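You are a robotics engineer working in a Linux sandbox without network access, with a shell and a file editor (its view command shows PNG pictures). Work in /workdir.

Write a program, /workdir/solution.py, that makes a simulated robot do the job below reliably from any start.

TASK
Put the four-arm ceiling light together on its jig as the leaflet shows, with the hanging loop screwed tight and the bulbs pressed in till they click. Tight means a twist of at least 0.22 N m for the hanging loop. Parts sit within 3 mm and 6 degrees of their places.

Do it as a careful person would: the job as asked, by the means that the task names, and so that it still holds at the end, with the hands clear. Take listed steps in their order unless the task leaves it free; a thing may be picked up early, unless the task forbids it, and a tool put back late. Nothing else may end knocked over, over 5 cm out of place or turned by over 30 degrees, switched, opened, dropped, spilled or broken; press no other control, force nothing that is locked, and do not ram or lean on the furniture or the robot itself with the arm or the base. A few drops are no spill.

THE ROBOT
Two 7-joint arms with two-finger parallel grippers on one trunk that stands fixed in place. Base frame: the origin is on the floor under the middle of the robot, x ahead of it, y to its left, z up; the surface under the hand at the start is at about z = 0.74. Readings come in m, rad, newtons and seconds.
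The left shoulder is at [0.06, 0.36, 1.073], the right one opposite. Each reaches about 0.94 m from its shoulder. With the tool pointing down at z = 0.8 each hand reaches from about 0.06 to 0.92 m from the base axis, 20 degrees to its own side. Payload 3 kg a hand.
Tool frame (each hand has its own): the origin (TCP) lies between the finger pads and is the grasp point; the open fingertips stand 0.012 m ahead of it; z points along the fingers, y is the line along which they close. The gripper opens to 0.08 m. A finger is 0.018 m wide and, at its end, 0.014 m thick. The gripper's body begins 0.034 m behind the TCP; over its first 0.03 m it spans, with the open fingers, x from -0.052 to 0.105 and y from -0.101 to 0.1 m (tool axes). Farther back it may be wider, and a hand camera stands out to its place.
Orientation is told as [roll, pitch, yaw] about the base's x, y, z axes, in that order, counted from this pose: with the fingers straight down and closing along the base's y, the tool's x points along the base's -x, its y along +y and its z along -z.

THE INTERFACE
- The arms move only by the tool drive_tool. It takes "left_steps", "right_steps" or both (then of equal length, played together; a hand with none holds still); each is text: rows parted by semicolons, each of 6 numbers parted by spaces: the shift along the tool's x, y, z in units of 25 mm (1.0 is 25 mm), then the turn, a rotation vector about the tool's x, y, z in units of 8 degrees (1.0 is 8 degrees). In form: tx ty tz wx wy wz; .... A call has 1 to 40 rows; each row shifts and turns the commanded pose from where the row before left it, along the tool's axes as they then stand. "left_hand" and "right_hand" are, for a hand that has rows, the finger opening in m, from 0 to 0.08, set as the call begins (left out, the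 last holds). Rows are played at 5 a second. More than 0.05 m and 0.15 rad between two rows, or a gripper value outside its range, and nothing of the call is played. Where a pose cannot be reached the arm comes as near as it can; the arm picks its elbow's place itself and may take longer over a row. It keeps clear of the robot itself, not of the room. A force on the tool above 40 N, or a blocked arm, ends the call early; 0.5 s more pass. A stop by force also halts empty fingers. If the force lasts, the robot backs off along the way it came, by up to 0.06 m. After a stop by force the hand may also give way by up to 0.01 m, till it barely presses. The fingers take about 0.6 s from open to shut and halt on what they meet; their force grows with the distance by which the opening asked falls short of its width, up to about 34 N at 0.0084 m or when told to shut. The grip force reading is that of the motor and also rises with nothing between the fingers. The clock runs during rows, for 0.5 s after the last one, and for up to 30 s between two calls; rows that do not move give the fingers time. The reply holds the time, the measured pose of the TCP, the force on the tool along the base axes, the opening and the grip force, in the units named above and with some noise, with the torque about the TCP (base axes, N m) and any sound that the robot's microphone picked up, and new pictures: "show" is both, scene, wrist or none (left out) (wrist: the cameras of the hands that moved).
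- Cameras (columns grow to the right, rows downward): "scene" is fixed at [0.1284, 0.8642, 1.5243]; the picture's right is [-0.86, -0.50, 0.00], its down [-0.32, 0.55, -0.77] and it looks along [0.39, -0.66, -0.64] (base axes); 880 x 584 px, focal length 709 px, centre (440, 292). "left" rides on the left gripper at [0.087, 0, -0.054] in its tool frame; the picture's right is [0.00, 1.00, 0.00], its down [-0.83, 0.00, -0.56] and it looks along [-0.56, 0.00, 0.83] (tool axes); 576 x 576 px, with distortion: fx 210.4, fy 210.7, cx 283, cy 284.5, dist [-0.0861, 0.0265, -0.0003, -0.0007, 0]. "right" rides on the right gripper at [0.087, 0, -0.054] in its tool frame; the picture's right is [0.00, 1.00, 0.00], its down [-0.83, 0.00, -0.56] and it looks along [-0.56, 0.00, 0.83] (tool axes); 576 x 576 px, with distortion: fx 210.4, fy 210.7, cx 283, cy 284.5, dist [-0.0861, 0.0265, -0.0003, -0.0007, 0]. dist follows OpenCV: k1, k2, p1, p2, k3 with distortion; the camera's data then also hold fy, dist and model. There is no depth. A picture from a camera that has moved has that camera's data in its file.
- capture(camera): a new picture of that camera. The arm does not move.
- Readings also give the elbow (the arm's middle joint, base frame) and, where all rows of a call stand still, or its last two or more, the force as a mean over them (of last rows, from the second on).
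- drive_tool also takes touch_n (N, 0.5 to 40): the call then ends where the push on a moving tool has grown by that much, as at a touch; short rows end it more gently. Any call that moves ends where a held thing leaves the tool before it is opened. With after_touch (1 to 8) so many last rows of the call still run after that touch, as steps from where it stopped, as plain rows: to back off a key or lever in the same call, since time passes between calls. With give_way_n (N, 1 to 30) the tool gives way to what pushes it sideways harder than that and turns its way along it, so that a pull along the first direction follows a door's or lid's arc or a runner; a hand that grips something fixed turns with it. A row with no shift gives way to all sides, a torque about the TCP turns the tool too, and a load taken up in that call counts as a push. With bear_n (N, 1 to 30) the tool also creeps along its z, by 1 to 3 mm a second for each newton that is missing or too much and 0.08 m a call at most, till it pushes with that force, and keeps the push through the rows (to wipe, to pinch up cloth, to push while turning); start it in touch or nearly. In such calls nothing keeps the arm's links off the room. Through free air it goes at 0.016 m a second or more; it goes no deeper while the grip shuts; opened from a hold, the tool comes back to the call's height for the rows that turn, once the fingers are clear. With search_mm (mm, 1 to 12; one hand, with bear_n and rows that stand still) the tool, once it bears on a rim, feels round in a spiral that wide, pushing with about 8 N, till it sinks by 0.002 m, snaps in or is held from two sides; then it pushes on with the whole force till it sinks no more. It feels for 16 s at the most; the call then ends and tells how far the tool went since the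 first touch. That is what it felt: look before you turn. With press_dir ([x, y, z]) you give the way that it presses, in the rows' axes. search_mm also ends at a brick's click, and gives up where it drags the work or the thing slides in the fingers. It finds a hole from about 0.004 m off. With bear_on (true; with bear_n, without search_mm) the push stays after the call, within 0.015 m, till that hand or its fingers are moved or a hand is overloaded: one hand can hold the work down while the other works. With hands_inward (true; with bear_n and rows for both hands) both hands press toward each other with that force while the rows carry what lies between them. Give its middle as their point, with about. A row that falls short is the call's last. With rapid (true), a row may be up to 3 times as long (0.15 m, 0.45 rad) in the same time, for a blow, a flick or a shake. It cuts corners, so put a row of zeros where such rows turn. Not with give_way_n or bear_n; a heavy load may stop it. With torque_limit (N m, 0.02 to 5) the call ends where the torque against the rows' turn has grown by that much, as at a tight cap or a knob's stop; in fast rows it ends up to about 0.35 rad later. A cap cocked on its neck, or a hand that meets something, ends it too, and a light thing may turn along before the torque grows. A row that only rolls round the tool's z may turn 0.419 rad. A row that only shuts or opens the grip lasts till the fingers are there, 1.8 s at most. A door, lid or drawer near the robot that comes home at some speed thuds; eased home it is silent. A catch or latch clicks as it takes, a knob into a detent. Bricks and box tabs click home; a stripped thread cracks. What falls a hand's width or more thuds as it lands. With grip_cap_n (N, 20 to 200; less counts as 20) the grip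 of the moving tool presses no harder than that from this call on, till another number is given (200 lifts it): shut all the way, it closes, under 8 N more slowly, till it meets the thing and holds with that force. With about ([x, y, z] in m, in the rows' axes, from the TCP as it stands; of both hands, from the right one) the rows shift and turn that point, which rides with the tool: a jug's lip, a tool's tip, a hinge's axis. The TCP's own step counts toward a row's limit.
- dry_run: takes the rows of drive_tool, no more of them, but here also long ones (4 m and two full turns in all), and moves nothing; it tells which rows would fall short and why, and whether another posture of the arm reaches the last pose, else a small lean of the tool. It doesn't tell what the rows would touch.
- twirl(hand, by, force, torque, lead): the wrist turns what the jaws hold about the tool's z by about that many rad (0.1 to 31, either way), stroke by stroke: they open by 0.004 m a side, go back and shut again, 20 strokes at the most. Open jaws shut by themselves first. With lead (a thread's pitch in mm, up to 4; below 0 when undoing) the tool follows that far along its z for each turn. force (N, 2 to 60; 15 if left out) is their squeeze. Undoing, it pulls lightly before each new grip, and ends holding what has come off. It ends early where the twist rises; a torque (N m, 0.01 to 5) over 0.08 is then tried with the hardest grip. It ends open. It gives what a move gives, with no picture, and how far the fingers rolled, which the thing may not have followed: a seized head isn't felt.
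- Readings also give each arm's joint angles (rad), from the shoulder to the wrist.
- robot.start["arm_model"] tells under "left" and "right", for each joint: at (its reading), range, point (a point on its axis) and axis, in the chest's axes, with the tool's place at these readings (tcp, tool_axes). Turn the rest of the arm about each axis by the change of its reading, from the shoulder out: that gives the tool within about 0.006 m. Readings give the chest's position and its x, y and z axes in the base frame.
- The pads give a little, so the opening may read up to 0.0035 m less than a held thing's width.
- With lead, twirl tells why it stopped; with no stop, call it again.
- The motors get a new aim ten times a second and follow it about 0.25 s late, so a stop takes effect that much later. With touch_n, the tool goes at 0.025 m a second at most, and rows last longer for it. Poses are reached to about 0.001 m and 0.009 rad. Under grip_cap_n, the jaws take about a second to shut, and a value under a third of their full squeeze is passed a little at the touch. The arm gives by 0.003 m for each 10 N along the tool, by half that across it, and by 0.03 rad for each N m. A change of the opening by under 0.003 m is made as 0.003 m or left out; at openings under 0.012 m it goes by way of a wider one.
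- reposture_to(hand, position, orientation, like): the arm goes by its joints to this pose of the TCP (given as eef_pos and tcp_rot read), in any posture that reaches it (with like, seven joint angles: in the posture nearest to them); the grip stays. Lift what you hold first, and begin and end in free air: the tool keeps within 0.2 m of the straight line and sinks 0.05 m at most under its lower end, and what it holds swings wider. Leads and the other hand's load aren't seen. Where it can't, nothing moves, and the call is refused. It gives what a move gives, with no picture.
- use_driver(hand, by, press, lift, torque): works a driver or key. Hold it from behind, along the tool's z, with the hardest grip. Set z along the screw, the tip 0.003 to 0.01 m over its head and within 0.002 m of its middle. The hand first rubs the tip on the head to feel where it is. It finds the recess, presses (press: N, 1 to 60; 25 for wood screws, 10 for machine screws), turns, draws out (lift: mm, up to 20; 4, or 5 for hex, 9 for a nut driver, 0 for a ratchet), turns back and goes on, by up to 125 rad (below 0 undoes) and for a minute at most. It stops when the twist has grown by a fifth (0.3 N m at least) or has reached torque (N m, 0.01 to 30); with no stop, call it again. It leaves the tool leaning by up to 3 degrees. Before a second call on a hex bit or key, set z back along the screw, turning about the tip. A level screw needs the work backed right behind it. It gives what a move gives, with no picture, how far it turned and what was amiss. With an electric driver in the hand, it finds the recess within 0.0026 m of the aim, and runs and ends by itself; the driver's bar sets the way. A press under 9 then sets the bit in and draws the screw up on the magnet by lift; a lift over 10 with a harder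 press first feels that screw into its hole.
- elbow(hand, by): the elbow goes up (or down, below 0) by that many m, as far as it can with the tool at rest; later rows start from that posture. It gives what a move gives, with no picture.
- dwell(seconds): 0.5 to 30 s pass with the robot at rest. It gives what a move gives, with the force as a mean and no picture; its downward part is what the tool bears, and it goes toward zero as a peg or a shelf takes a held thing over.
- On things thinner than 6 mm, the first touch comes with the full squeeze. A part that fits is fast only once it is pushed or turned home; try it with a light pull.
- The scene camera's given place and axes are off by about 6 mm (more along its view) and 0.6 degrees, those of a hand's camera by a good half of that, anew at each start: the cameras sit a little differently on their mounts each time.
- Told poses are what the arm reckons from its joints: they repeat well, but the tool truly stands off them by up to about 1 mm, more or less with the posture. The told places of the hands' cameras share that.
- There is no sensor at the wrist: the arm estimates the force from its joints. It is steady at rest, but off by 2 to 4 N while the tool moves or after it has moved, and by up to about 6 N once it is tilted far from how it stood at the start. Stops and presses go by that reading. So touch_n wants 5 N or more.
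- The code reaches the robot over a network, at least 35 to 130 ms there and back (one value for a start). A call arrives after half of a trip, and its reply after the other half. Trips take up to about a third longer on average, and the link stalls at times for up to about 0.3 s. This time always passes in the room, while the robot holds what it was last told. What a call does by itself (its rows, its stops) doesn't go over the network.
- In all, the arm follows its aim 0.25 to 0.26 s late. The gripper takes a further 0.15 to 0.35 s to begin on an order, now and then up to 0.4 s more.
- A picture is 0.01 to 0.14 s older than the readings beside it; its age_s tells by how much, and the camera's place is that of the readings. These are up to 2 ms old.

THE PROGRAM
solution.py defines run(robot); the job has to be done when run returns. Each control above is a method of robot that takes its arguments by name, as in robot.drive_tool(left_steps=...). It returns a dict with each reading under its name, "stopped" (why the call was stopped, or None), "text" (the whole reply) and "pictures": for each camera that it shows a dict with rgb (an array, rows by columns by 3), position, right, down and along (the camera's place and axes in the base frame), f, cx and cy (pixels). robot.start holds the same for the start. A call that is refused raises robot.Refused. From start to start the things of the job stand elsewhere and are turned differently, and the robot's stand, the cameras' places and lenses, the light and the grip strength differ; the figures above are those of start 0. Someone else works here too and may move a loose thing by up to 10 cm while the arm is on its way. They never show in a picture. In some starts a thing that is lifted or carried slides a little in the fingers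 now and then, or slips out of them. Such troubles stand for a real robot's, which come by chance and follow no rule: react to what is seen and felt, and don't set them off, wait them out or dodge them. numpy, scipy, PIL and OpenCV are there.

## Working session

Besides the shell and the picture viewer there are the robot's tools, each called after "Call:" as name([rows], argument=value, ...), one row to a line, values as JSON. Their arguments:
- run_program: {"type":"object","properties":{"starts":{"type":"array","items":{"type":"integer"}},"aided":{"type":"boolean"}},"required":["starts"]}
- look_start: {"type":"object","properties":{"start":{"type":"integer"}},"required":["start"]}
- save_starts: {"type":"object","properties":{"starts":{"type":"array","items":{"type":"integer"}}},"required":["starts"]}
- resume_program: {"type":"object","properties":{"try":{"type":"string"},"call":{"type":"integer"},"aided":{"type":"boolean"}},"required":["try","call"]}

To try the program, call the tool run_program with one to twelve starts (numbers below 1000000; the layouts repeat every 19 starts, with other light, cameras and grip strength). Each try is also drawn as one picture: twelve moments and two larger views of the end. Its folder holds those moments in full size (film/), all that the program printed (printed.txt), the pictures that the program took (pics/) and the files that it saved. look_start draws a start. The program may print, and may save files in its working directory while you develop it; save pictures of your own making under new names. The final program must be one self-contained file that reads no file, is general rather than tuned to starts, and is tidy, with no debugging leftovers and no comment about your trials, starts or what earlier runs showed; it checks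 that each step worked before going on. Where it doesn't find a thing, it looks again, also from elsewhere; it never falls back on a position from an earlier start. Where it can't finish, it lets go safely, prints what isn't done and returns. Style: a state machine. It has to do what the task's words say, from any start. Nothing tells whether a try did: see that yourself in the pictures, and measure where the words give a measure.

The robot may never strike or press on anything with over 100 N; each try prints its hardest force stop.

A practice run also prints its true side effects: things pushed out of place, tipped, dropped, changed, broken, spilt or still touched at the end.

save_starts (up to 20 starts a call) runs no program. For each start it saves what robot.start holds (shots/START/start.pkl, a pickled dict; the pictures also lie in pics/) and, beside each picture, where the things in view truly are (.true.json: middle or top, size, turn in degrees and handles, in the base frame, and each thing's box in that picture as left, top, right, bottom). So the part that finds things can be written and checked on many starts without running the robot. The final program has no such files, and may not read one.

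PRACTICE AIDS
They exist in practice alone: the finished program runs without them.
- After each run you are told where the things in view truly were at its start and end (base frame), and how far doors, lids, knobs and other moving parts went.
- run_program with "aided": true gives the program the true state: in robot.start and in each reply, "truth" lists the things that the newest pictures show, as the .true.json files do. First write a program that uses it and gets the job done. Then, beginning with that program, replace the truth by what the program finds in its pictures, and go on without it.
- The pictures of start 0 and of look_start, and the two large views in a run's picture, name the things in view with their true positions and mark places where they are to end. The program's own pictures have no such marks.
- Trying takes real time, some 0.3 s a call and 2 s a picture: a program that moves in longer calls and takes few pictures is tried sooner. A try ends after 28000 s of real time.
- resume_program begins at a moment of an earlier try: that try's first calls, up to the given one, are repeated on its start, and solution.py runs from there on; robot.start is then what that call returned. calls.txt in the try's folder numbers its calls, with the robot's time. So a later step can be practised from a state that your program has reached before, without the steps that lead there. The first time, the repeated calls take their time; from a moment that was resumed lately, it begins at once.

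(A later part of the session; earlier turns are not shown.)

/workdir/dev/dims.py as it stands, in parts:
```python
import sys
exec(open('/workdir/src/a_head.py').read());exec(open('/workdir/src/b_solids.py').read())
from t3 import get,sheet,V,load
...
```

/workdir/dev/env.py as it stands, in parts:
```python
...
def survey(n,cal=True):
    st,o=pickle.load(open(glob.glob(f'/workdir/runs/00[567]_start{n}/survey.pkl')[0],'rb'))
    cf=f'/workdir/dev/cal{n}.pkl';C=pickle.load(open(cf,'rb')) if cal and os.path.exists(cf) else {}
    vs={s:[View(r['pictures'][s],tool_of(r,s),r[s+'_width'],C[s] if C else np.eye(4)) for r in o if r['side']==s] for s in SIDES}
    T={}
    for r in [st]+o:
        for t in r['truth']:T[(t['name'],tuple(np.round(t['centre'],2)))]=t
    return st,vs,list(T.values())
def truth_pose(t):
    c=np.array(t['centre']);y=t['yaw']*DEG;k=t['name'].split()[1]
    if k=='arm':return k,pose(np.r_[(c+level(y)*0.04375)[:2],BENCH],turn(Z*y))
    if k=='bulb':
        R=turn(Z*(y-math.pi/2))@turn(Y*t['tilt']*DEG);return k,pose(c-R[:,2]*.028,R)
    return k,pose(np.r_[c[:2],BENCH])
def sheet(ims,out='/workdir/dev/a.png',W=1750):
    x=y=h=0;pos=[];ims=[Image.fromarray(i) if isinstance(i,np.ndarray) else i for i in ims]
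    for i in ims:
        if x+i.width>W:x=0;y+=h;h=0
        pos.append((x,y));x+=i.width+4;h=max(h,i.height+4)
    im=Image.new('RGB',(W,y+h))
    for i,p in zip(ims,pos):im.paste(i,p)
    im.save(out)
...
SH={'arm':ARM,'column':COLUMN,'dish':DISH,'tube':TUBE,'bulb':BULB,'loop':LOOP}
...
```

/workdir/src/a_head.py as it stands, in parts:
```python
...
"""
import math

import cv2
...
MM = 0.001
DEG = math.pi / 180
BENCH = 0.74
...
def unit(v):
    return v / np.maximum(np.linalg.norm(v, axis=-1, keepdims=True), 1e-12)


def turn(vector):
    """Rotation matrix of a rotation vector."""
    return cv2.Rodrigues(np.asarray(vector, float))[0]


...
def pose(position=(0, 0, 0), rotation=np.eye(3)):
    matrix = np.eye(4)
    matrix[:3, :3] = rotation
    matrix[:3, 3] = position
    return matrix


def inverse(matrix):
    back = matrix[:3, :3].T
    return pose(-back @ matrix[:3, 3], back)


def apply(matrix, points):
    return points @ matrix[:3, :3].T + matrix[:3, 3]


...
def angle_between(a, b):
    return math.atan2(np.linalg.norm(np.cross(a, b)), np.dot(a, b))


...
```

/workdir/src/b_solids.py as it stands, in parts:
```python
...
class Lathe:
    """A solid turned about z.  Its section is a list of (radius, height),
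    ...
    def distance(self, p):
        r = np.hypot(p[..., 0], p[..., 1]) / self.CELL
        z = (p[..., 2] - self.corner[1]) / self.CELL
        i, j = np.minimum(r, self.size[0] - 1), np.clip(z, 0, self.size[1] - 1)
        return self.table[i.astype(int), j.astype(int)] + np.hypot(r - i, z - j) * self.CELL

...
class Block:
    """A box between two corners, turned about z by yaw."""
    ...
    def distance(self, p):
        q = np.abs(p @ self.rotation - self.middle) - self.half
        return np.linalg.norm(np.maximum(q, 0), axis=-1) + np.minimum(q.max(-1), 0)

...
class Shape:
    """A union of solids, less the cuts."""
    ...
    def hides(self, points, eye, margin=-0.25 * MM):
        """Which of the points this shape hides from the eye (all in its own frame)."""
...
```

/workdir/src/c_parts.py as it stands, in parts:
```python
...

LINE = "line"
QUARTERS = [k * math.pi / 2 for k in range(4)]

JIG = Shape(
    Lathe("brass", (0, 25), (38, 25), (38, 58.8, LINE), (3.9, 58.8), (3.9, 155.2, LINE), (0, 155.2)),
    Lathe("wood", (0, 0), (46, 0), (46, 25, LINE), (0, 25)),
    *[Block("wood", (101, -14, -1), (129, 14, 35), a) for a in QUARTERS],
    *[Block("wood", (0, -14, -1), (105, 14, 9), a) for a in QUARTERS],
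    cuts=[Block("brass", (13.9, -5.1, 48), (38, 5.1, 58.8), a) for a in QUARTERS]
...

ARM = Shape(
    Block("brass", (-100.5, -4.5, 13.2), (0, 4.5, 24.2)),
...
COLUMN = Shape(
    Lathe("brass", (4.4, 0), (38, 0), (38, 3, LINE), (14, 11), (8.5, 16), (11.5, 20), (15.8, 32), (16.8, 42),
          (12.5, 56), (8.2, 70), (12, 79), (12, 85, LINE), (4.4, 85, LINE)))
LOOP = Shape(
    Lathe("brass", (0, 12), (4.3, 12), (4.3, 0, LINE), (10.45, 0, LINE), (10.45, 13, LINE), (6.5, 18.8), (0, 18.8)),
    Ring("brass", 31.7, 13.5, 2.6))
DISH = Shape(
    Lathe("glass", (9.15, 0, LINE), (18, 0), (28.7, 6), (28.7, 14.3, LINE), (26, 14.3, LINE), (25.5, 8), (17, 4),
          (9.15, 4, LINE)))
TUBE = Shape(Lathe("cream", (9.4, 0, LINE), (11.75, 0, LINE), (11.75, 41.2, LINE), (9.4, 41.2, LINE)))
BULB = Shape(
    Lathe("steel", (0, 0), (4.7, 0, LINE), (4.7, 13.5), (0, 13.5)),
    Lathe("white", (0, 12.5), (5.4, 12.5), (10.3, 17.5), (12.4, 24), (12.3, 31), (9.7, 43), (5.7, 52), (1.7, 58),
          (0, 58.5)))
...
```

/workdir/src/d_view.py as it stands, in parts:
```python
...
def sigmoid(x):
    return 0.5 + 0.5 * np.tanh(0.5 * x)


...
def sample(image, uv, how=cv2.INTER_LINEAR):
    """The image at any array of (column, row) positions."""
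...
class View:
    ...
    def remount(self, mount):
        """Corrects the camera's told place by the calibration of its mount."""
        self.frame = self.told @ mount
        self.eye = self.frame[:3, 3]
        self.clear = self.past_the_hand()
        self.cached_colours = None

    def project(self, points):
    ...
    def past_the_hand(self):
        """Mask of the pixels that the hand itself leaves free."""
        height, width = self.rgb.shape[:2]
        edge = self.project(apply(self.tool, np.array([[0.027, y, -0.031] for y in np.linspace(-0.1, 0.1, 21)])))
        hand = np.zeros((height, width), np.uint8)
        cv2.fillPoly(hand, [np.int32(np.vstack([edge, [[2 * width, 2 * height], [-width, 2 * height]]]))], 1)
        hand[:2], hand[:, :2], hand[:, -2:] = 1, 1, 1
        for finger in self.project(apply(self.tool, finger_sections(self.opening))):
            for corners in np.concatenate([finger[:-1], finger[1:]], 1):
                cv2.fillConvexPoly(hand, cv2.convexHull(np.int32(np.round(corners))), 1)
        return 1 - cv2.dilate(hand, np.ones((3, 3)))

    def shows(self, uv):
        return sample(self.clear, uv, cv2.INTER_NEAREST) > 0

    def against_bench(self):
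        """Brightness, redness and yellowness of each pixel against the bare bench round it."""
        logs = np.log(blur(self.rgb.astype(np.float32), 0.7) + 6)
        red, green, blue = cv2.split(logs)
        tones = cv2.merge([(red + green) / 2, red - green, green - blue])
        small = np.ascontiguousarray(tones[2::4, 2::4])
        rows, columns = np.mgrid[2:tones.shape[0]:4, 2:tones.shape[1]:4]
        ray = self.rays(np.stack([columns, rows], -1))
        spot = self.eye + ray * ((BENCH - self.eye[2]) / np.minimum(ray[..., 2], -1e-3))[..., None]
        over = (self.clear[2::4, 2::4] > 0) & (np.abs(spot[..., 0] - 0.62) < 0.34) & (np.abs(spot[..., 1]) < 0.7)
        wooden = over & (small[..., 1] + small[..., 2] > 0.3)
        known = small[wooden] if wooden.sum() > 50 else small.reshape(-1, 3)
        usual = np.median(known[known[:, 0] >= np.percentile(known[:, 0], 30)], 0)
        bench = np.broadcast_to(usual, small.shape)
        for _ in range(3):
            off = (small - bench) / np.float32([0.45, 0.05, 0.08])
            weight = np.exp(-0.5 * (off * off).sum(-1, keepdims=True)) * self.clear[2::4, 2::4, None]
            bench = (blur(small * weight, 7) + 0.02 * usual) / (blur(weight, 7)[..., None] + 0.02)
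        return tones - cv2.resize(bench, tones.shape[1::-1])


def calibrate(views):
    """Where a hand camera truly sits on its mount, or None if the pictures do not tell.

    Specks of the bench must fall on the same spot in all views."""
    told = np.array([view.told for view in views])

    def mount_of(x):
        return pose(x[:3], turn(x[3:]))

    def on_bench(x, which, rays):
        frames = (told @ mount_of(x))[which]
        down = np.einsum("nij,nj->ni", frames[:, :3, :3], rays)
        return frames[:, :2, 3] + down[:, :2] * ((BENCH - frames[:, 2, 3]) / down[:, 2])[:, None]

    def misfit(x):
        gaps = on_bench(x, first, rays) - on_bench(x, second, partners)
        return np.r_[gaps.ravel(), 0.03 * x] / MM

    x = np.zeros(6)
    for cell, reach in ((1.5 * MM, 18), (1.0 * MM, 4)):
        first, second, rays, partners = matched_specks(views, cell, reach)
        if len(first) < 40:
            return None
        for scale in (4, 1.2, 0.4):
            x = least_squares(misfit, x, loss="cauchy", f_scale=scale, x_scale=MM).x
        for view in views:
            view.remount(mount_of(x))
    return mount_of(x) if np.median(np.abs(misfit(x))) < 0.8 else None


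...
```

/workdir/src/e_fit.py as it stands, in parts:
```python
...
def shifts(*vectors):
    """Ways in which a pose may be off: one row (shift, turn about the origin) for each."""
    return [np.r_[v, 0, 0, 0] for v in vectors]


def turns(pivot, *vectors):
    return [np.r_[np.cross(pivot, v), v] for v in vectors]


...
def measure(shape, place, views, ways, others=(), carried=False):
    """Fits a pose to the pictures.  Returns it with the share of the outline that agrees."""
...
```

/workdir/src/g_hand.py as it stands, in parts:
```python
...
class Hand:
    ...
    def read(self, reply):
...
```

View /workdir/dev/a.png

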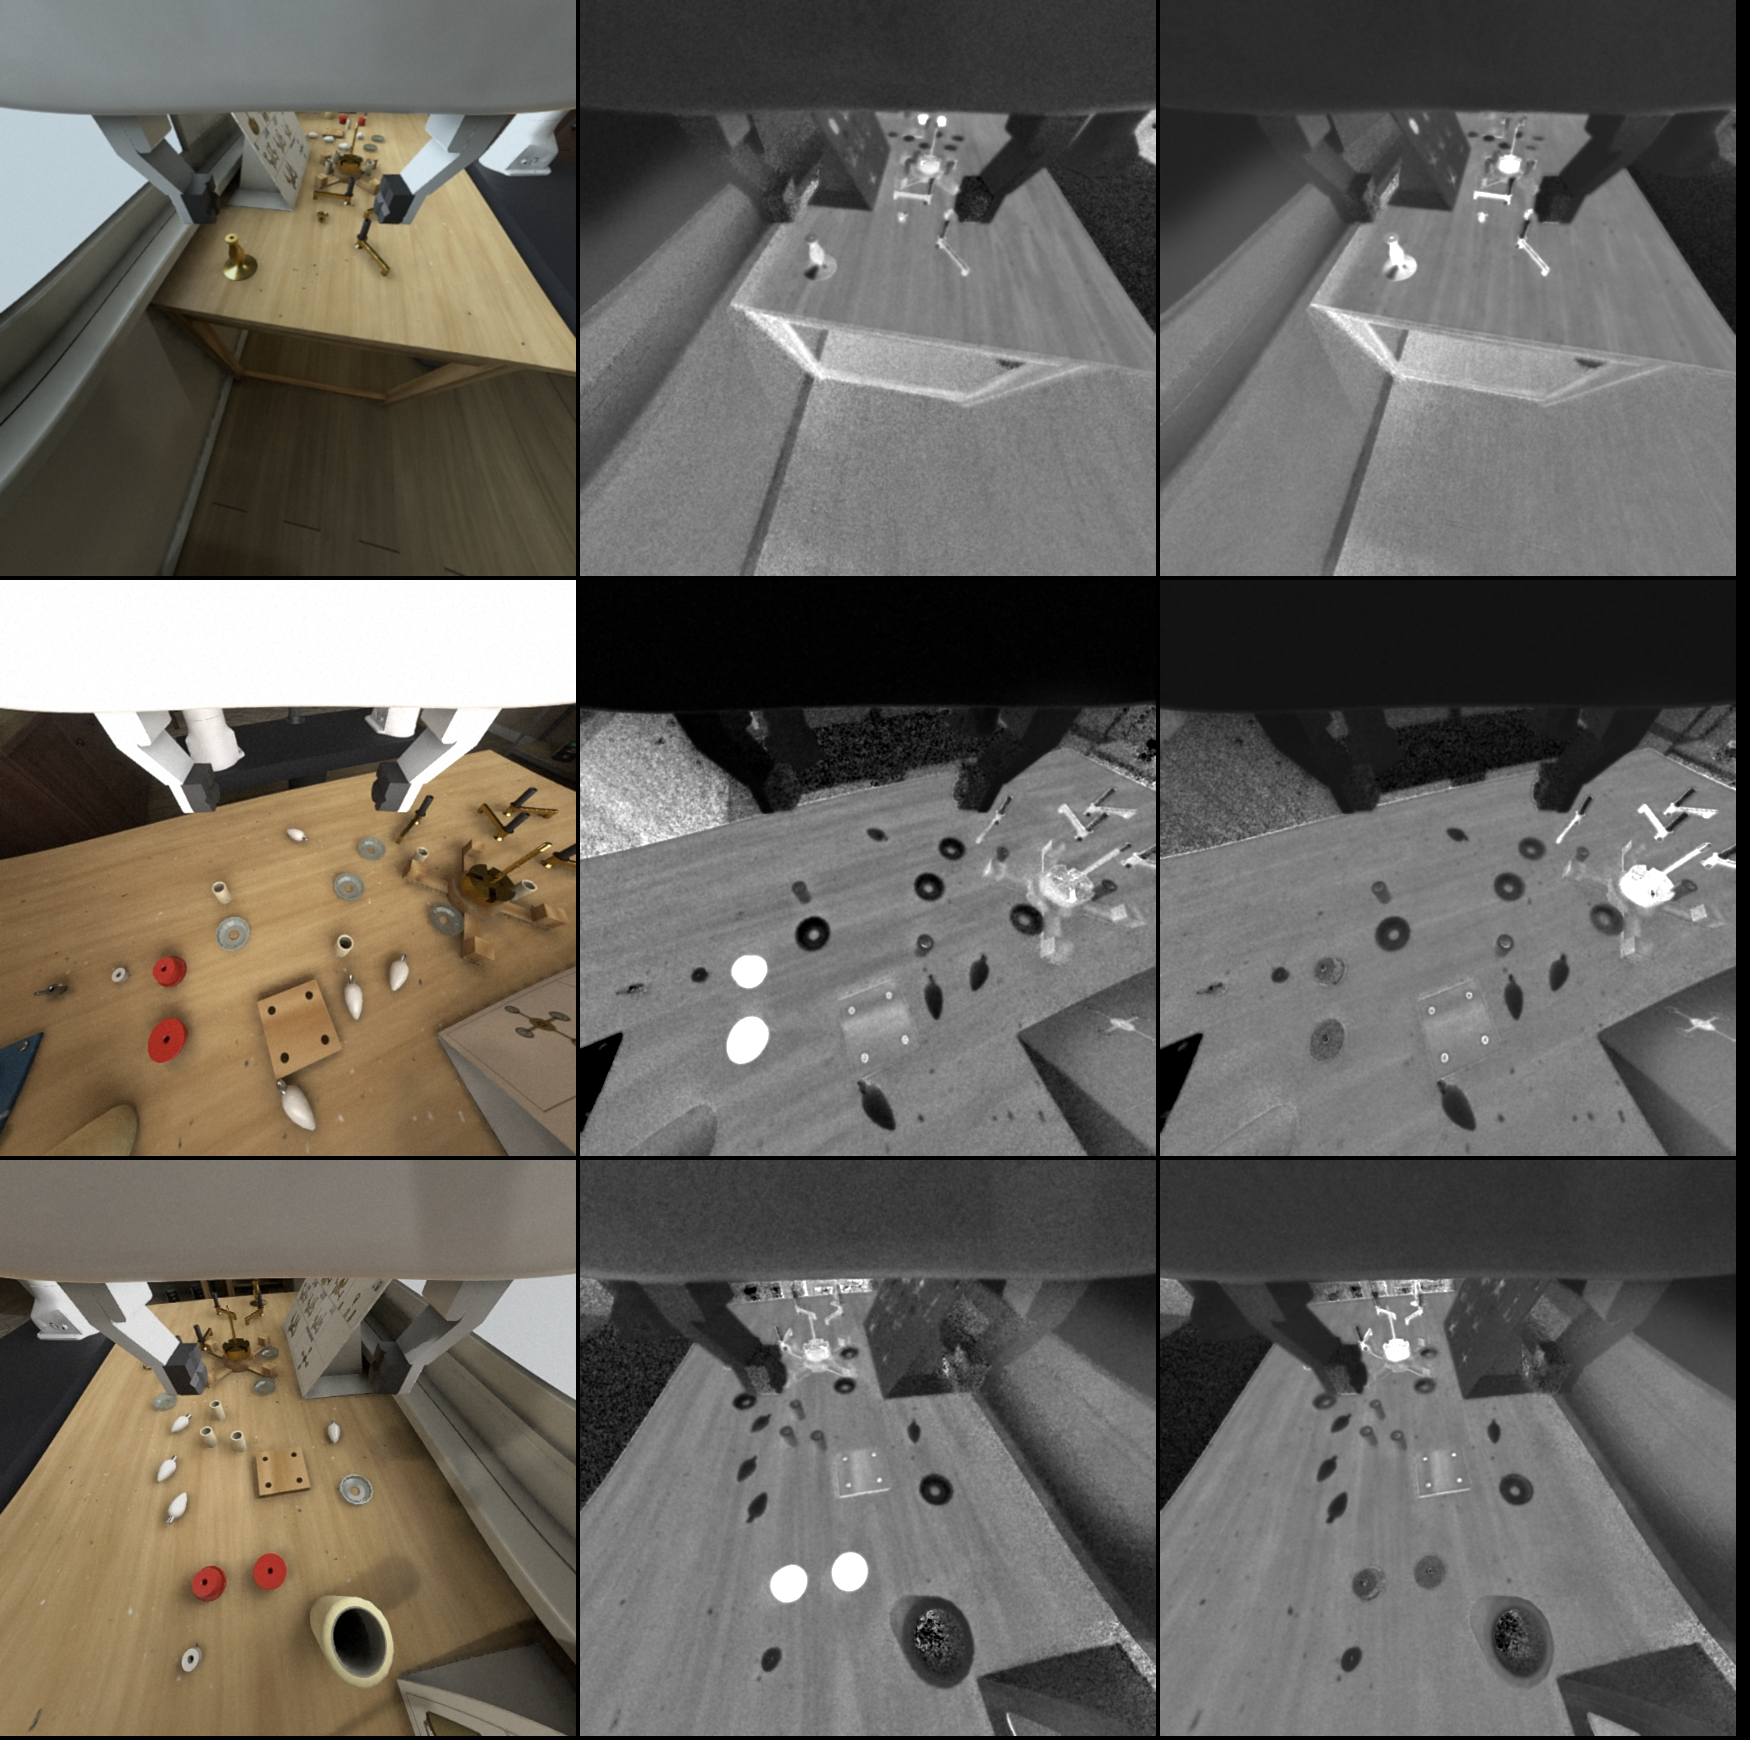

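```bash
cd /workdir; cat > dev/t16.py <<'EOF'
exec(open('/workdir/dev/env.py').read())
import collections
D=collections.defaultdict(list)
for n in range(1,20):
    st,vs,T=survey(n);per=collections.defaultdict(list)
    for v in vs['left']+vs['right']:
        t=v.against_bench()
        for th in T:
            k,P=truth_pose(th);S=SH[k]
            if k=='bulb':continue
            if np.linalg.norm(P[:2,3]-v.eye[:2])>.35:continue
            e=apply(inverse(P),v.eye);m=np.zeros((576,576),np.uint8)
            for col in set(S.colours):
                m[:]=0
                p=S.points[S.colours==col];p=p[~S.hides(p,e)];uv=v.project(apply(P,p));uv=uv[v.shows(uv)].round().astype(int)
                if len(uv)==0:continue
                m[uv[:,1],uv[:,0]]=1;m2=cv2.erode(cv2.morphologyEx(m,cv2.MORPH_CLOSE,np.ones((5,5))),np.ones((3,3)))
                per[k+col].append(t[m2>0])
        for th in T:
            k,P=truth_pose(th)
            if k=='bulb' and np.linalg.norm(P[:2,3]-v.eye[:2])<.35:
                uv=v.project(np.array(th['centre'])+np.random.randn(10,3)*.003);per['bulb'].append(sample(t,uv[v.shows(uv)]))
        g=np.c_[np.random.uniform(.32,.42,300),np.random.uniform(-.5,.5,300),np.full(300,BENCH)];uv=v.project(g);per['bench'].append(sample(t,uv[v.shows(uv)&(np.linalg.norm(g-v.eye,axis=1)<.5)]))
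    for k in per:D[k].append(np.vstack(per[k]))
pickle.dump(dict(D),open('dev/col.pkl','wb'))
ims=[]
for k in D:
    a=np.vstack(D[k]);print(k,len(a),*[np.percentile(a[:,i],[2,10,50,90,98]) for i in range(3)]);print('   medians range',np.min([np.median(x,0) for x in D[k]],0),np.max([np.median(x,0) for x in D[k]],0))
cols={'armbrass':(255,200,0),'columnbrass':(255,120,0),'armblack':(255,0,255),'dishglass':(0,255,255),'tubecream':(0,255,0),'bulb':(255,255,255),'bench':(255,0,0)}
for ax in ((2,1),(2,0)):
    im=np.zeros((800,860,3),np.uint8)
    for k,c in cols.items():
        a=np.vstack(D[k]);a=a[np.random.choice(len(a),2500)]
        u=(430+a[:,ax[0]]*500).astype(int).clip(0,859);w=((400-a[:,1]*1000) if ax[1]==1 else (250-a[:,0]*200)).astype(int).clip(0,799)
        for du in (0,1):im[w,np.minimum(u+du,859)]=c
    ims.append(im)
sheet(ims)
EOF
python dev/t16.py
```

```text
bench 14690 [-0.13 -0.03  0.    0.04  0.06] [-0.03 -0.01  0.    0.01  0.02] [-0.03 -0.02  0.    0.02  0.04]
   medians range [-0. -0. -0.] [0.01 0.   0.  ]
armbrass 131291 [-1.06 -0.86 -0.54  0.09  0.45] [-0.14 -0.02  0.06  0.14  0.18] [-0.19  0.13  0.33  0.5   0.62]
   medians range [-0.62  0.04  0.28] [-0.32  0.08  0.37]
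armblack 69234 [-2.56 -1.88 -1.21 -0.86 -0.61] [-0.18 -0.14 -0.07  0.02  0.06] [-0.4  -0.34 -0.23  0.    0.18]
   medians range [-1.25 -0.08 -0.27] [-1.11 -0.05 -0.19]
columnbrass 130225 [-1.14 -0.93 -0.49  0.35  0.59] [-0.16 -0.08  0.05  0.16  0.19] [-0.26  0.08  0.34  0.58  0.69]
   medians range [-0.68  0.03  0.3 ] [-0.33  0.07  0.39]
tubecream 98461 [-1.3  -0.89 -0.14  0.23  0.34] [-0.14 -0.12 -0.07  0.01  0.05] [-0.23 -0.19 -0.11  0.03  0.1 ]
   medians range [-0.21 -0.08 -0.14] [-0.07 -0.06 -0.08]
dishglass 273095 [-0.31 -0.18  0.09  0.33  0.46] [-0.22 -0.2  -0.18 -0.14 -0.1 ] [-0.34 -0.31 -0.27 -0.2  -0.14]
   medians range [-0.01 -0.19 -0.29] [ 0.24 -0.16 -0.25]
bulb 2224 [-0.04  0.12  0.31  0.45  0.5 ] [-0.19 -0.17 -0.15 -0.12 -0.08] [-0.33 -0.31 -0.29 -0.22 -0.16]
   medians range [ 0.12 -0.17 -0.3 ] [ 0.36 -0.13 -0.27]
```

View /workdir/dev/a.png

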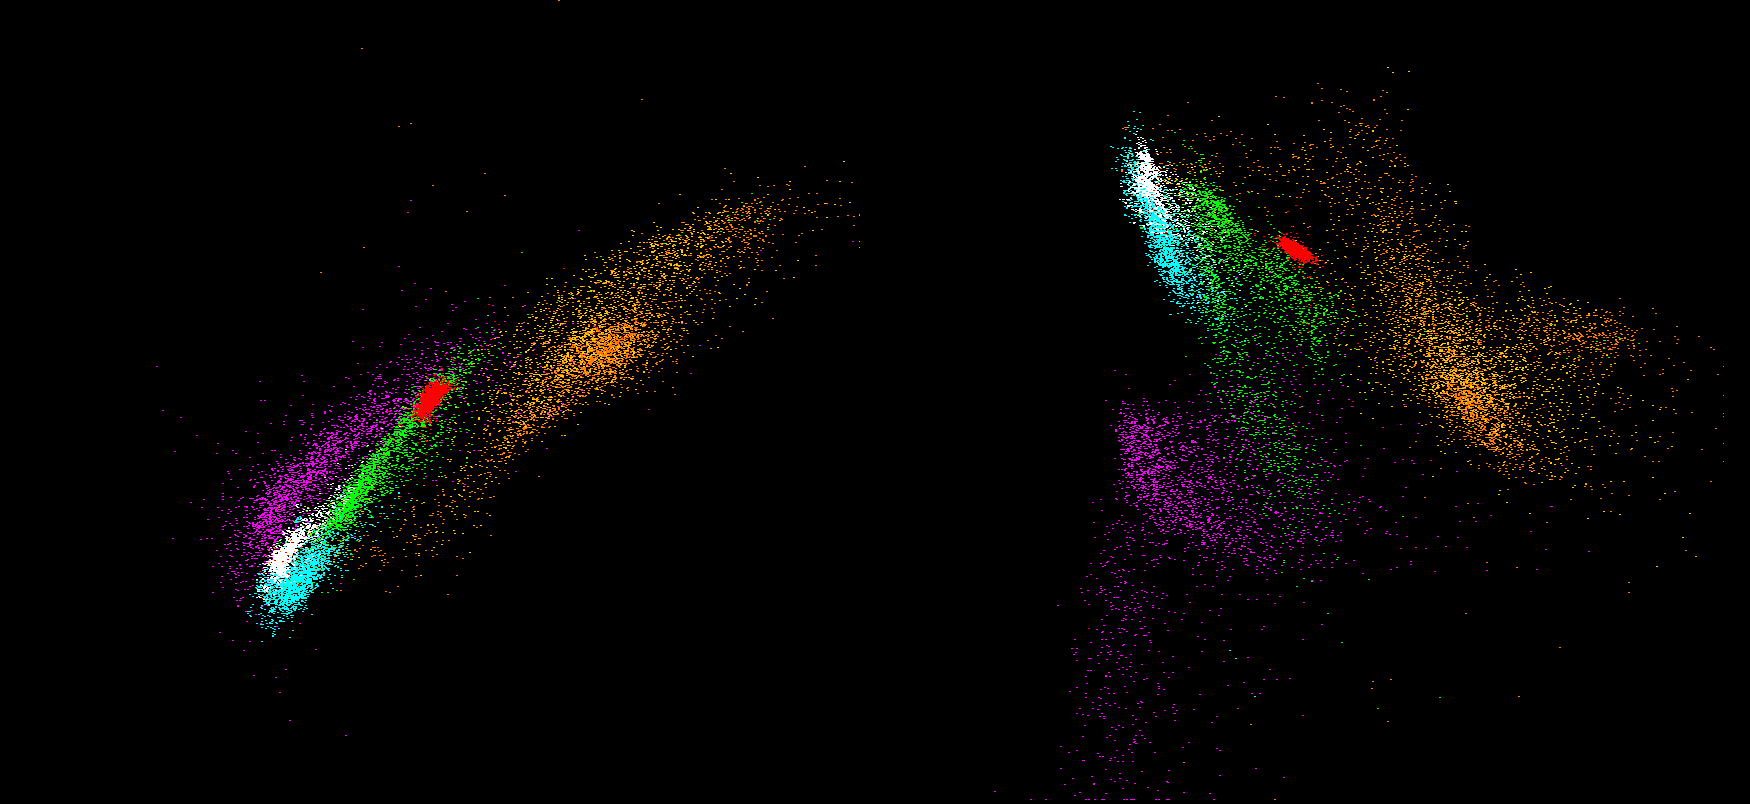

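```bash
cd /workdir; grep -n "Block\|block" dev/dims.py | head; cat > dev/t17.py <<'EOF'
exec(open('/workdir/dev/env.py').read())
st,vs,T=survey(8)
# top view of the block at z=15
ims=[]
for n in (8,12,3):
  st,vs,T=survey(n)
  for k in (1,2):
    v=vs['right'][k]
    g=np.stack(np.meshgrid(np.arange(.62,.92,.001),np.arange(-.58,-.2,.001),[BENCH+.015],indexing='ij'),-1)[:,:,0]
    ims.append(sample(v.rgb,v.project(g)))
sheet(ims)
RACK=Shape(Lathe("wood",(0,0),(1,0),(1,1),(0,1)))
for f in glob.glob('/workdir/runs/01[01]*/'):print(f,os.listdir(f))
EOF
python dev/t17.py; grep -n "tilt" dev/truth.txt | head -5
```

```text
10:      *[Block('wood',(post0,-pw,0),(post1,pw,ph),k*math.pi/2) for k in range(4)],
11:      *[Block('wood',(0,-pw,0),(post1,pw,leg),k*math.pi/2) for k in range(4)],
12:      cuts=[Block('brass',(r0,-w,top-fl),(R,w,top),k*math.pi/2) for k in range(4)]+[Block('brass',(r0,-w,top-fl-14),(r1,w,top+1),k*math.pi/2) for k in range(4)]+[Block('brass',(r0,-w,top-fl),(R+1,w,top+1),k*math.pi/2) for k in range(4)])
14:    return Shape(Block('brass',(x0,-w,b0),(0,w,b1)),Block('brass',(x0,-w,0),(x1,w,b0+.01)),
/workdir/runs/011_start0/ ['film', 'saved.pkl', 'calls.txt', 'solution.py', 'printed.txt', 'pics', 'film.png']
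/workdir/runs/010_start0/ ['film', 'saved.pkl', 'calls.txt', 'solution.py', 'printed.txt', 'pics', 'film.png']
```

View /workdir/dev/a.png

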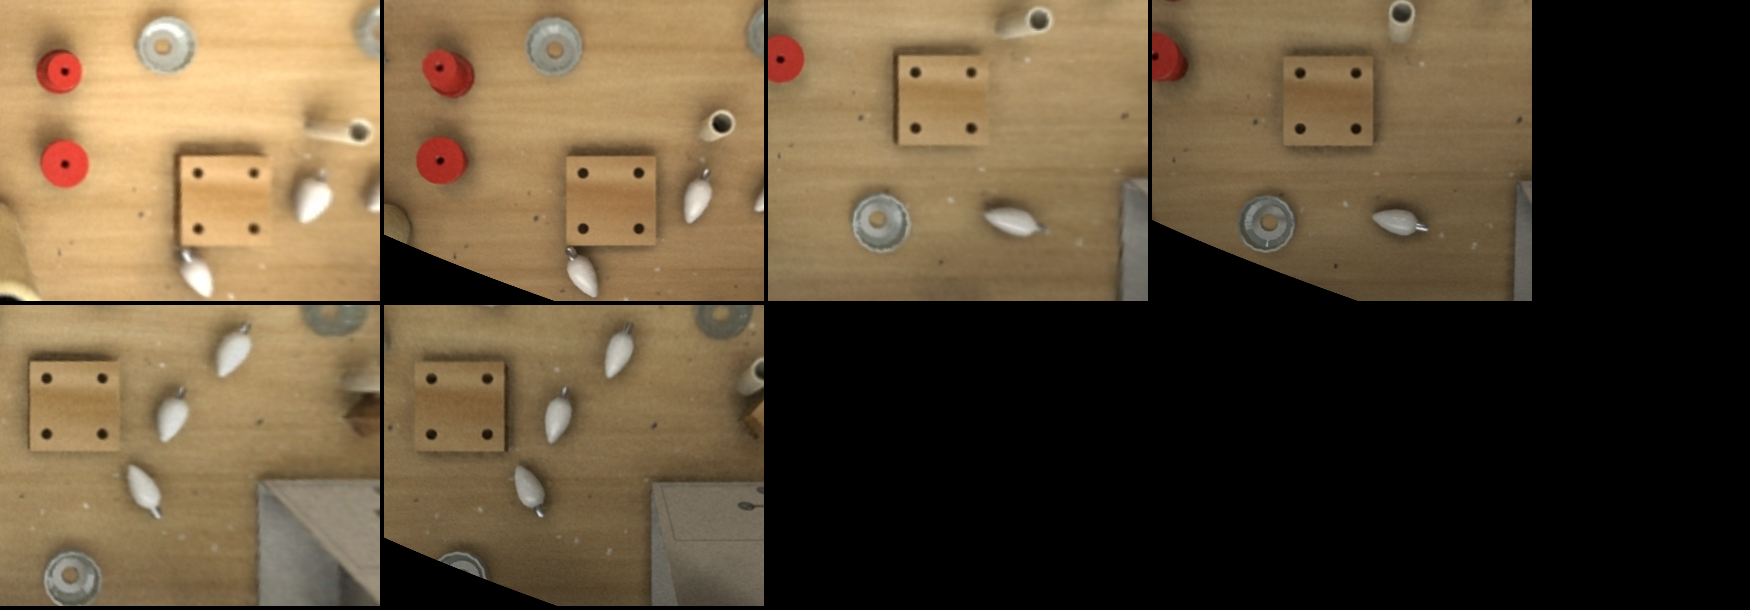

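```bash
cd /workdir; python - <<'EOF'
s=open('src/c_parts.py').read()
for c in ('glass','cream','white','steel'):s=s.replace(f'"{c}"','PALE')
s=s.replace('"brass"','BRASS').replace('"wood"','WOOD').replace('"black"','BLACK')
s=s.replace('LINE = "line"\n','LINE = "line"\nBRASS, BLACK, PALE, WOOD = range(4)\n')
s=s.replace('ARM = Shape(','''RACK = Shape(Block(WOOD, (-45, -45, -1), (45, 45, 15)),
             *[Block(BLACK, (23.5, 23.5, 10), (32.5, 32.5, 15.1), a) for a in QUARTERS])

ARM = Shape(''')
open('src/c_parts.py','w').write(s)
s=open('src/d_view.py').read()
s=s.replace('''        self.clear = self.past_the_hand()
        self.cached_colours = None
''','''        self.clear = self.past_the_hand()
''')
s=s.replace('''def calibrate(views):''','''    @functools.cached_property
    def colours(self):
        """How surely (0 to 255) each pixel is brass, black, pale, or wood like the bench."""
        bright, red, yellow = cv2.split(self.against_bench())
        brass = sigmoid((yellow - 0.8 * red - 0.1) / 0.02)
        black = sigmoid((-bright - 0.7) / 0.08) * (1 - brass)
        pale = sigmoid((-yellow - red - 0.09) / 0.02) * (1 - brass) * (1 - black)
        wood = (1 - brass - black - pale) * sigmoid((0.25 - red) / 0.02)
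        return np.uint8(np.clip(cv2.merge([brass, black, pale, wood]), 0, 1) * 255)


def calibrate(views):''').replace('''tones.shape[1::-1])


    @functools''','''tones.shape[1::-1])

    @functools''')
s=s.replace('[[0.027, y, -0.031]','[[0.029, y, -0.032]')
open('src/d_view.py','w').write(s)
s=open('src/a_head.py').read()
s=s.replace('import math\n','import functools\nimport math\n')
open('src/a_head.py','w').write(s)
EOF
cat > src/f_find.py <<'EOF'


# ----------------------------------------------------------------- finding

LAYERS = np.array([3, 8, 13, 19, 26, 35, 47, 60, 72]) * MM
GRID = 3 * MM


class Rest:
    """One way in which a shape rests on the bench.

    period: the turn about the vertical after which it looks the same (0 if it is round).
    tilted: it lies on its side, so that its height and slope are to be measured too."""

    def __init__(self, shape, tilt=(0, 0, 0), period=360):
        self.shape, self.period, self.tilted = shape, period * DEG, 0 < np.linalg.norm(tilt) < 180
        self.place = pose(rotation=turn(np.array(tilt) * DEG))
        corner = apply(self.place, shape.points)[:, 2].min()
        self.place[:3, 3] = np.r_[-apply(self.place, shape.middle)[:2], -corner if np.any(tilt) else 0]
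        self.probes = self.pick_probes()

    def pick_probes(self):
        """For each of its colours, points on the layers that should have it and points that should not."""
        ticks = np.arange(-self.shape.radius - 9 * MM, self.shape.radius + 9 * MM, 2 * MM)
        points = np.stack(np.meshgrid(ticks, ticks, LAYERS), -1).reshape(-1, 3)
        own = apply(inverse(self.place), points)
        away = self.shape.distance(own)
        chance, probes = np.random.default_rng(0), []
        for colour in {solid.colour for solid in self.shape.solids} - {WOOD}:
            near = np.min([s.distance(own) for s in self.shape.solids if s.colour == colour], 0)
            inside = points[(near < 0.3 * MM) & (away > -8 * MM) & (away < 0.3 * MM)]
            outside = points[(near > 5 * MM) & (near < 10 * MM)]
            probes.append((colour, *[chance.permutation(p)[:40] for p in (inside, outside)]))
        return probes

    def at(self, spot, yaw):
        return pose(np.r_[spot[:2], BENCH], turn(Z * yaw)) @ self.place

    def ways(self, place, off, slope=1.0):
        """The ways in which a pose of this rest may be wrong, if it is known to about off."""
        middle = apply(place, self.shape.middle)
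        ways = shifts(X * off, Y * off)
        if self.period:
            ways += turns(middle, Z * off / self.shape.radius)
        if self.tilted:
            ways += shifts(Z * slope * MM) + turns(middle, unit(np.cross(Z, place[:3, 2])) * slope * 4 * DEG)
        return ways


class Thing:
    """A thing of known shape where it was last seen."""

    def __init__(self, rest, place, score=1.0):
        self.rest, self.shape, self.place, self.score = rest, rest.shape, place, score

    @property
    def middle(self):
        return apply(self.place, self.shape.middle)

    def overlaps(self, other):
        if np.linalg.norm(self.middle - other.middle) > self.shape.radius + other.shape.radius:
            return False
        return any(np.mean(b.shape.distance(apply(inverse(b.place) @ a.place, a.shape.points)) < 0.5 * MM) > 0.04
                   for a, b in ((self, other), (other, self)))


class Layers:
    """The colours that the views agree on, at the points of a grid in layers over the bench."""

    def __init__(self, views, low, high):
        self.low = np.array(low)
        grid = np.stack(np.meshgrid(*[np.arange(a, b, GRID) for a, b in zip(low, high)], [0], indexing="ij"), -1)
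        grid = grid[:, :, 0].astype(np.float32)
        self.agreed = np.zeros((3, len(LAYERS), *grid.shape[:2]), np.float32)
        for k, height in enumerate(LAYERS):
            grid[..., 2] = BENCH + height
            total, weights = 0, 1e-3
            for view in views:
                uv = view.project(grid)
                range2 = ((grid - view.eye.astype(np.float32)) ** 2).sum(-1)
                weight = view.shows(uv) / (1 + (range2 / 0.2) ** 4)
                total, weights = total + sample(view.colours, uv)[..., :3] * weight[..., None], weights + weight
            self.agreed[:, k] = np.moveaxis(total / weights[..., None], -1, 0) / 255

    def matches(self, rest, most):
        """The poses at which a resting shape suits the colours best, each with its score."""
        busy = ndimage.maximum_filter(self.agreed[rest.probes[0][0]].max(0), 9 + 16 * (rest.shape is RACK)) > 0.5
        cells = np.argwhere(busy)
        yaws = np.arange(0, rest.period, 4 * MM / rest.shape.radius) if rest.period else [0.0]
        scores = np.array([self.suit(rest, cells, yaw) for yaw in yaws]).reshape(len(yaws), -1)
        best = np.zeros(busy.shape)
        best[busy] = scores.max(0)
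        peaks = np.flatnonzero(((best == ndimage.maximum_filter(best, 11)) & (best > 0.3))[busy])
        peaks = peaks[np.argsort(-best[busy][peaks])][:most]
        return [(rest.at(self.low + cells[k] * GRID, yaws[scores[:, k].argmax()]), scores[:, k].max()) for k in peaks]

    def suit(self, rest, cells, yaw):
        _, _, rows, columns = self.agreed.shape
        scores = []
        for colour, inside, outside in rest.probes:
            means = []
            for points in (inside, outside):
                steps = np.rint(points @ turn(Z * yaw)[:2].T / GRID).astype(int)
                offsets = (np.searchsorted(LAYERS, points[:, 2]) * rows + steps[:, 0]) * columns + steps[:, 1]
                means.append(self.agreed[colour].take((cells @ [columns, 1])[:, None] + offsets, mode="clip").mean(1))
            scores.append(means[0] - 0.8 * means[1])
        return np.min(scores, 0)


def best_views(views, point, count=5):
    """The nearest views that show a point."""
    showing = [view for view in views if view.shows(view.project(point[None]))[0]]
    return sorted(showing, key=lambda view: np.linalg.norm(view.eye - point))[:count]


def colour_share(thing, views, others):
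    """How much of the thing's visible surface has the colour it should have."""
    agree = []
    for view in views:
        points, colours = thing.shape.points[::3], thing.shape.colours[::3]
        world = apply(thing.place, points)
        seen = view.shows(view.project(world)) & ~thing.shape.hides(points, apply(inverse(thing.place), view.eye))
        for shape, place in others:
            seen[seen] = ~shape.hides(apply(inverse(place), world[seen]), apply(inverse(place), view.eye))
        agree += list(sample(view.colours, view.project(world[seen]))[np.arange(seen.sum()), colours[seen]] / 255)
    return np.mean(agree) if agree else 0.0


def around(things, middle, reach=0.2):
    return [(t.shape, t.place) for t in things if np.linalg.norm(t.middle - middle) < reach]


def find(views, rests, low, high, known=()):
    """The resting things that the views show between two corners of the bench, the surest first."""
    layers = Layers(views, low, high)
    guesses = [Thing(rest, *match) for rest in rests for match in layers.matches(rest, 8)]
    found = []
    for thing in sorted(guesses, key=lambda guess: -guess.score):
        sure = [*known, *[other for other in found if other.score > 0.5]]
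        if any(thing.overlaps(other) for other in sure):
            continue
        near, others = best_views(views, thing.middle), around(sure, thing.middle)
        thing.place, support = measure(thing.shape, thing.place, near, thing.rest.ways(thing.place, 2.5 * MM), others)
        thing.info = thing.score, support, colour_share(thing, near, others)
        thing.score = support
        found.append(thing)
    return sorted(found, key=lambda thing: -thing.score)
EOF
cat > dev/t18.py <<'EOF'
exec(open('/workdir/dev/env.py').read())
cv2.setNumThreads(1)
RESTS={'jig':Rest(JIG,period=90),'rack':Rest(RACK,period=90),'arm':Rest(ARM),'armL':Rest(ARM,(88,0,0)),'armR':Rest(ARM,(-88,0,0)),'column':Rest(COLUMN,period=0),'columnL':Rest(COLUMN,(107.5,0,0)),
 'loop':Rest(LOOP,(103,0,0)),'dish':Rest(DISH,period=0),'tube':Rest(TUBE,period=0),'tubeL':Rest(TUBE,(90,0,0),180),'bulb':Rest(BULB,(86,0,0))}
names={id(v):k for k,v in RESTS.items()}
for n in map(int,sys.argv[1:]):
    st,vs,T=survey(n);views=vs['left']+vs['right'];t0=time.process_time()
    F=find(views,RESTS.values(),(.27,-.72),(1.02,.72))
    print(n,len(views),'cpu',round(time.process_time()-t0,1))
    for f in F:
        d=[(np.linalg.norm((f.middle-t['centre'])[:2]),t['name']) for t in T];d=min(d)
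        print('  ',names[id(f.rest)],f.middle*1e3,'tilt',round(angle_between(f.place[:3,2],Z)/DEG),np.array(f.info),(d[1],round(d[0]*1e3,1)) if d[0]<.02 else '')
EOF
python dev/t18.py 8
```

```text
8 12 cpu 32.3
   arm [611.95 244.13 777.5 ] tilt 0 [0.58 0.76 0.75] ('light arm', np.float64(1.1))
   arm [616.23 368.13 777.5 ] tilt 0 [0.57 0.75 0.69] ('light arm', np.float64(0.8))
   column [922.69 410.72 782.5 ] tilt 0 [0.54 0.73 0.76] ('brass column', np.float64(0.8))
   arm [780.82 290.55 777.5 ] tilt 0 [0.57 0.72 0.66] ('light arm', np.float64(1.3))
   arm [557.73  26.93 777.5 ] tilt 0 [0.61 0.72 0.77] ('light arm', np.float64(1.0))
   dish [769.94 -52.36 747.15] tilt 0 [0.63 0.67 0.97] ('glass dish', np.float64(1.6))
   jig [749.83  31.2  817.1 ] tilt 0 [0.51 0.65 0.73] 
   loop [764.54 484.52 747.33] tilt 104 [0.57 0.64 0.63] 
   dish [ 665.31 -411.37  747.15] tilt 0 [0.74 0.63 0.98] ('glass dish', np.float64(0.7))
   bulb [ 815.71 -265.93  752.52] tilt 91 [0.81 0.6  0.89] ('candle bulb', np.float64(1.3))
   bulb [ 811.53 -184.91  752.7 ] tilt 89 [0.78 0.6  0.85] 
   dish [ 650.31 -185.73  747.15] tilt 0 [0.72 0.59 0.95] ('glass dish', np.float64(1.3))
   dish [582.92 -93.88 747.15] tilt 0 [0.72 0.58 0.97] ('glass dish', np.float64(1.1))
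   bulb [ 892.65 -383.11  752.16] tilt 92 [0.82 0.55 0.84] ('candle bulb', np.float64(2.0))
   bulb [ 490.89 -233.49  752.33] tilt 85 [0.77 0.43 0.9 ] ('candle bulb', np.float64(1.2))
   tubeL [ 492.48 -233.04  751.94] tilt 91 [0.58 0.3  0.75] ('candle bulb', np.float64(0.5))
   arm [ 309.63 -663.75  777.5 ] tilt 0 [0.33 0.24 0.36] 
   armR [ 307.68 -661.16  752.87] tilt 87 [0.3  0.24 0.35] 
   bulb [1005.83 -666.89  752.26] tilt 86 [0.62 0.24 0.92] 
   columnL [ 279.52 -684.79  763.98] tilt 106 [0.42 0.24 0.13] 
   arm [ 305.79 -710.37  777.5 ] tilt 0 [0.35 0.23 0.35] 
   arm [ 309.45 -452.27  777.5 ] tilt 0 [0.36 0.22 0.37] 
   arm [ 274.22 -639.29  777.5 ] tilt 0 [0.37 0.22 0.38] 
   column [ 284.99 -673.95  782.5 ] tilt 0 [0.31 0.22 0.14] 
   tube [1005.   -660.73  760.6 ] tilt 0 [0.49 0.21 0.71] 
   tube [ 495.38 -230.07  760.6 ] tilt 0 [0.55 0.2  0.72] ('candle bulb', np.float64(4.5))
   columnL [ 285.26 -634.02  763.89] tilt 107 [0.45 0.2  0.13] 
   columnL [888.86 411.04 763.79] tilt 105 [0.54 0.2  0.58] 
   rack [ 761.76 -713.53  747.05] tilt 0 [0.33 0.2  0.34] 
   armR [ 278.68 -428.3   753.23] tilt 87 [0.31 0.19 0.35] 
   columnL [ 299.39 -426.45  764.08] tilt 107 [0.43 0.18 0.18] 
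   armL [ 990.69 -702.39  753.57] tilt 86 [0.32 0.18 0.14] 
   dish [932.08 217.39 747.15] tilt 0 [0.39 0.18 0.85] 
   column [ 961.66 -694.17  782.5 ] tilt 0 [0.31 0.18 0.11] 
   rack [1009.18  462.96  747.05] tilt 0 [0.31 0.17 0.89] 
   jig [ 275.72 -548.93  817.1 ] tilt 0 [0.3  0.17 0.26] 
   bulb [ 933.56 -708.15  752.31] tilt 87 [0.63 0.17 0.7 ] 
   jig [ 274.82 -644.73  817.1 ] tilt 0 [0.37 0.17 0.27] 
   jig [ 277.26 -451.51  817.1 ] tilt 0 [0.34 0.16 0.35] 
   loop [889.99 386.73 747.38] tilt 104 [0.55 0.16 0.58] 
   dish [ 921.2  -158.65  747.15] tilt 0 [0.44 0.16 0.77] 
   dish [ 932.93 -688.37  747.15] tilt 0 [0.52 0.16 0.66] 
   dish [923.62 -36.78 747.15] tilt 0 [0.39 0.16 0.78] 
   jig [ 277.24 -513.22  817.1 ] tilt 0 [0.3  0.16 0.32] 
   jig [ 277.88 -493.34  817.1 ] tilt 0 [0.35 0.16 0.33] 
   jig [ 277.03 -468.73  817.1 ] tilt 0 [0.38 0.15 0.38] 
   rack [ 993.45 -527.06  747.05] tilt 0 [0.33 0.15 0.85] 
   rack [ 983.39 -657.08  747.05] tilt 0 [0.34 0.15 0.41] 
   rack [ 748.42 -681.14  747.05] tilt 0 [0.36 0.15 0.59] 
   rack [ 771.46 -688.62  747.05] tilt 0 [0.33 0.14 0.57] 
   rack [1000.24 -545.66  747.05] tilt 0 [0.33 0.11 0.83] 
```

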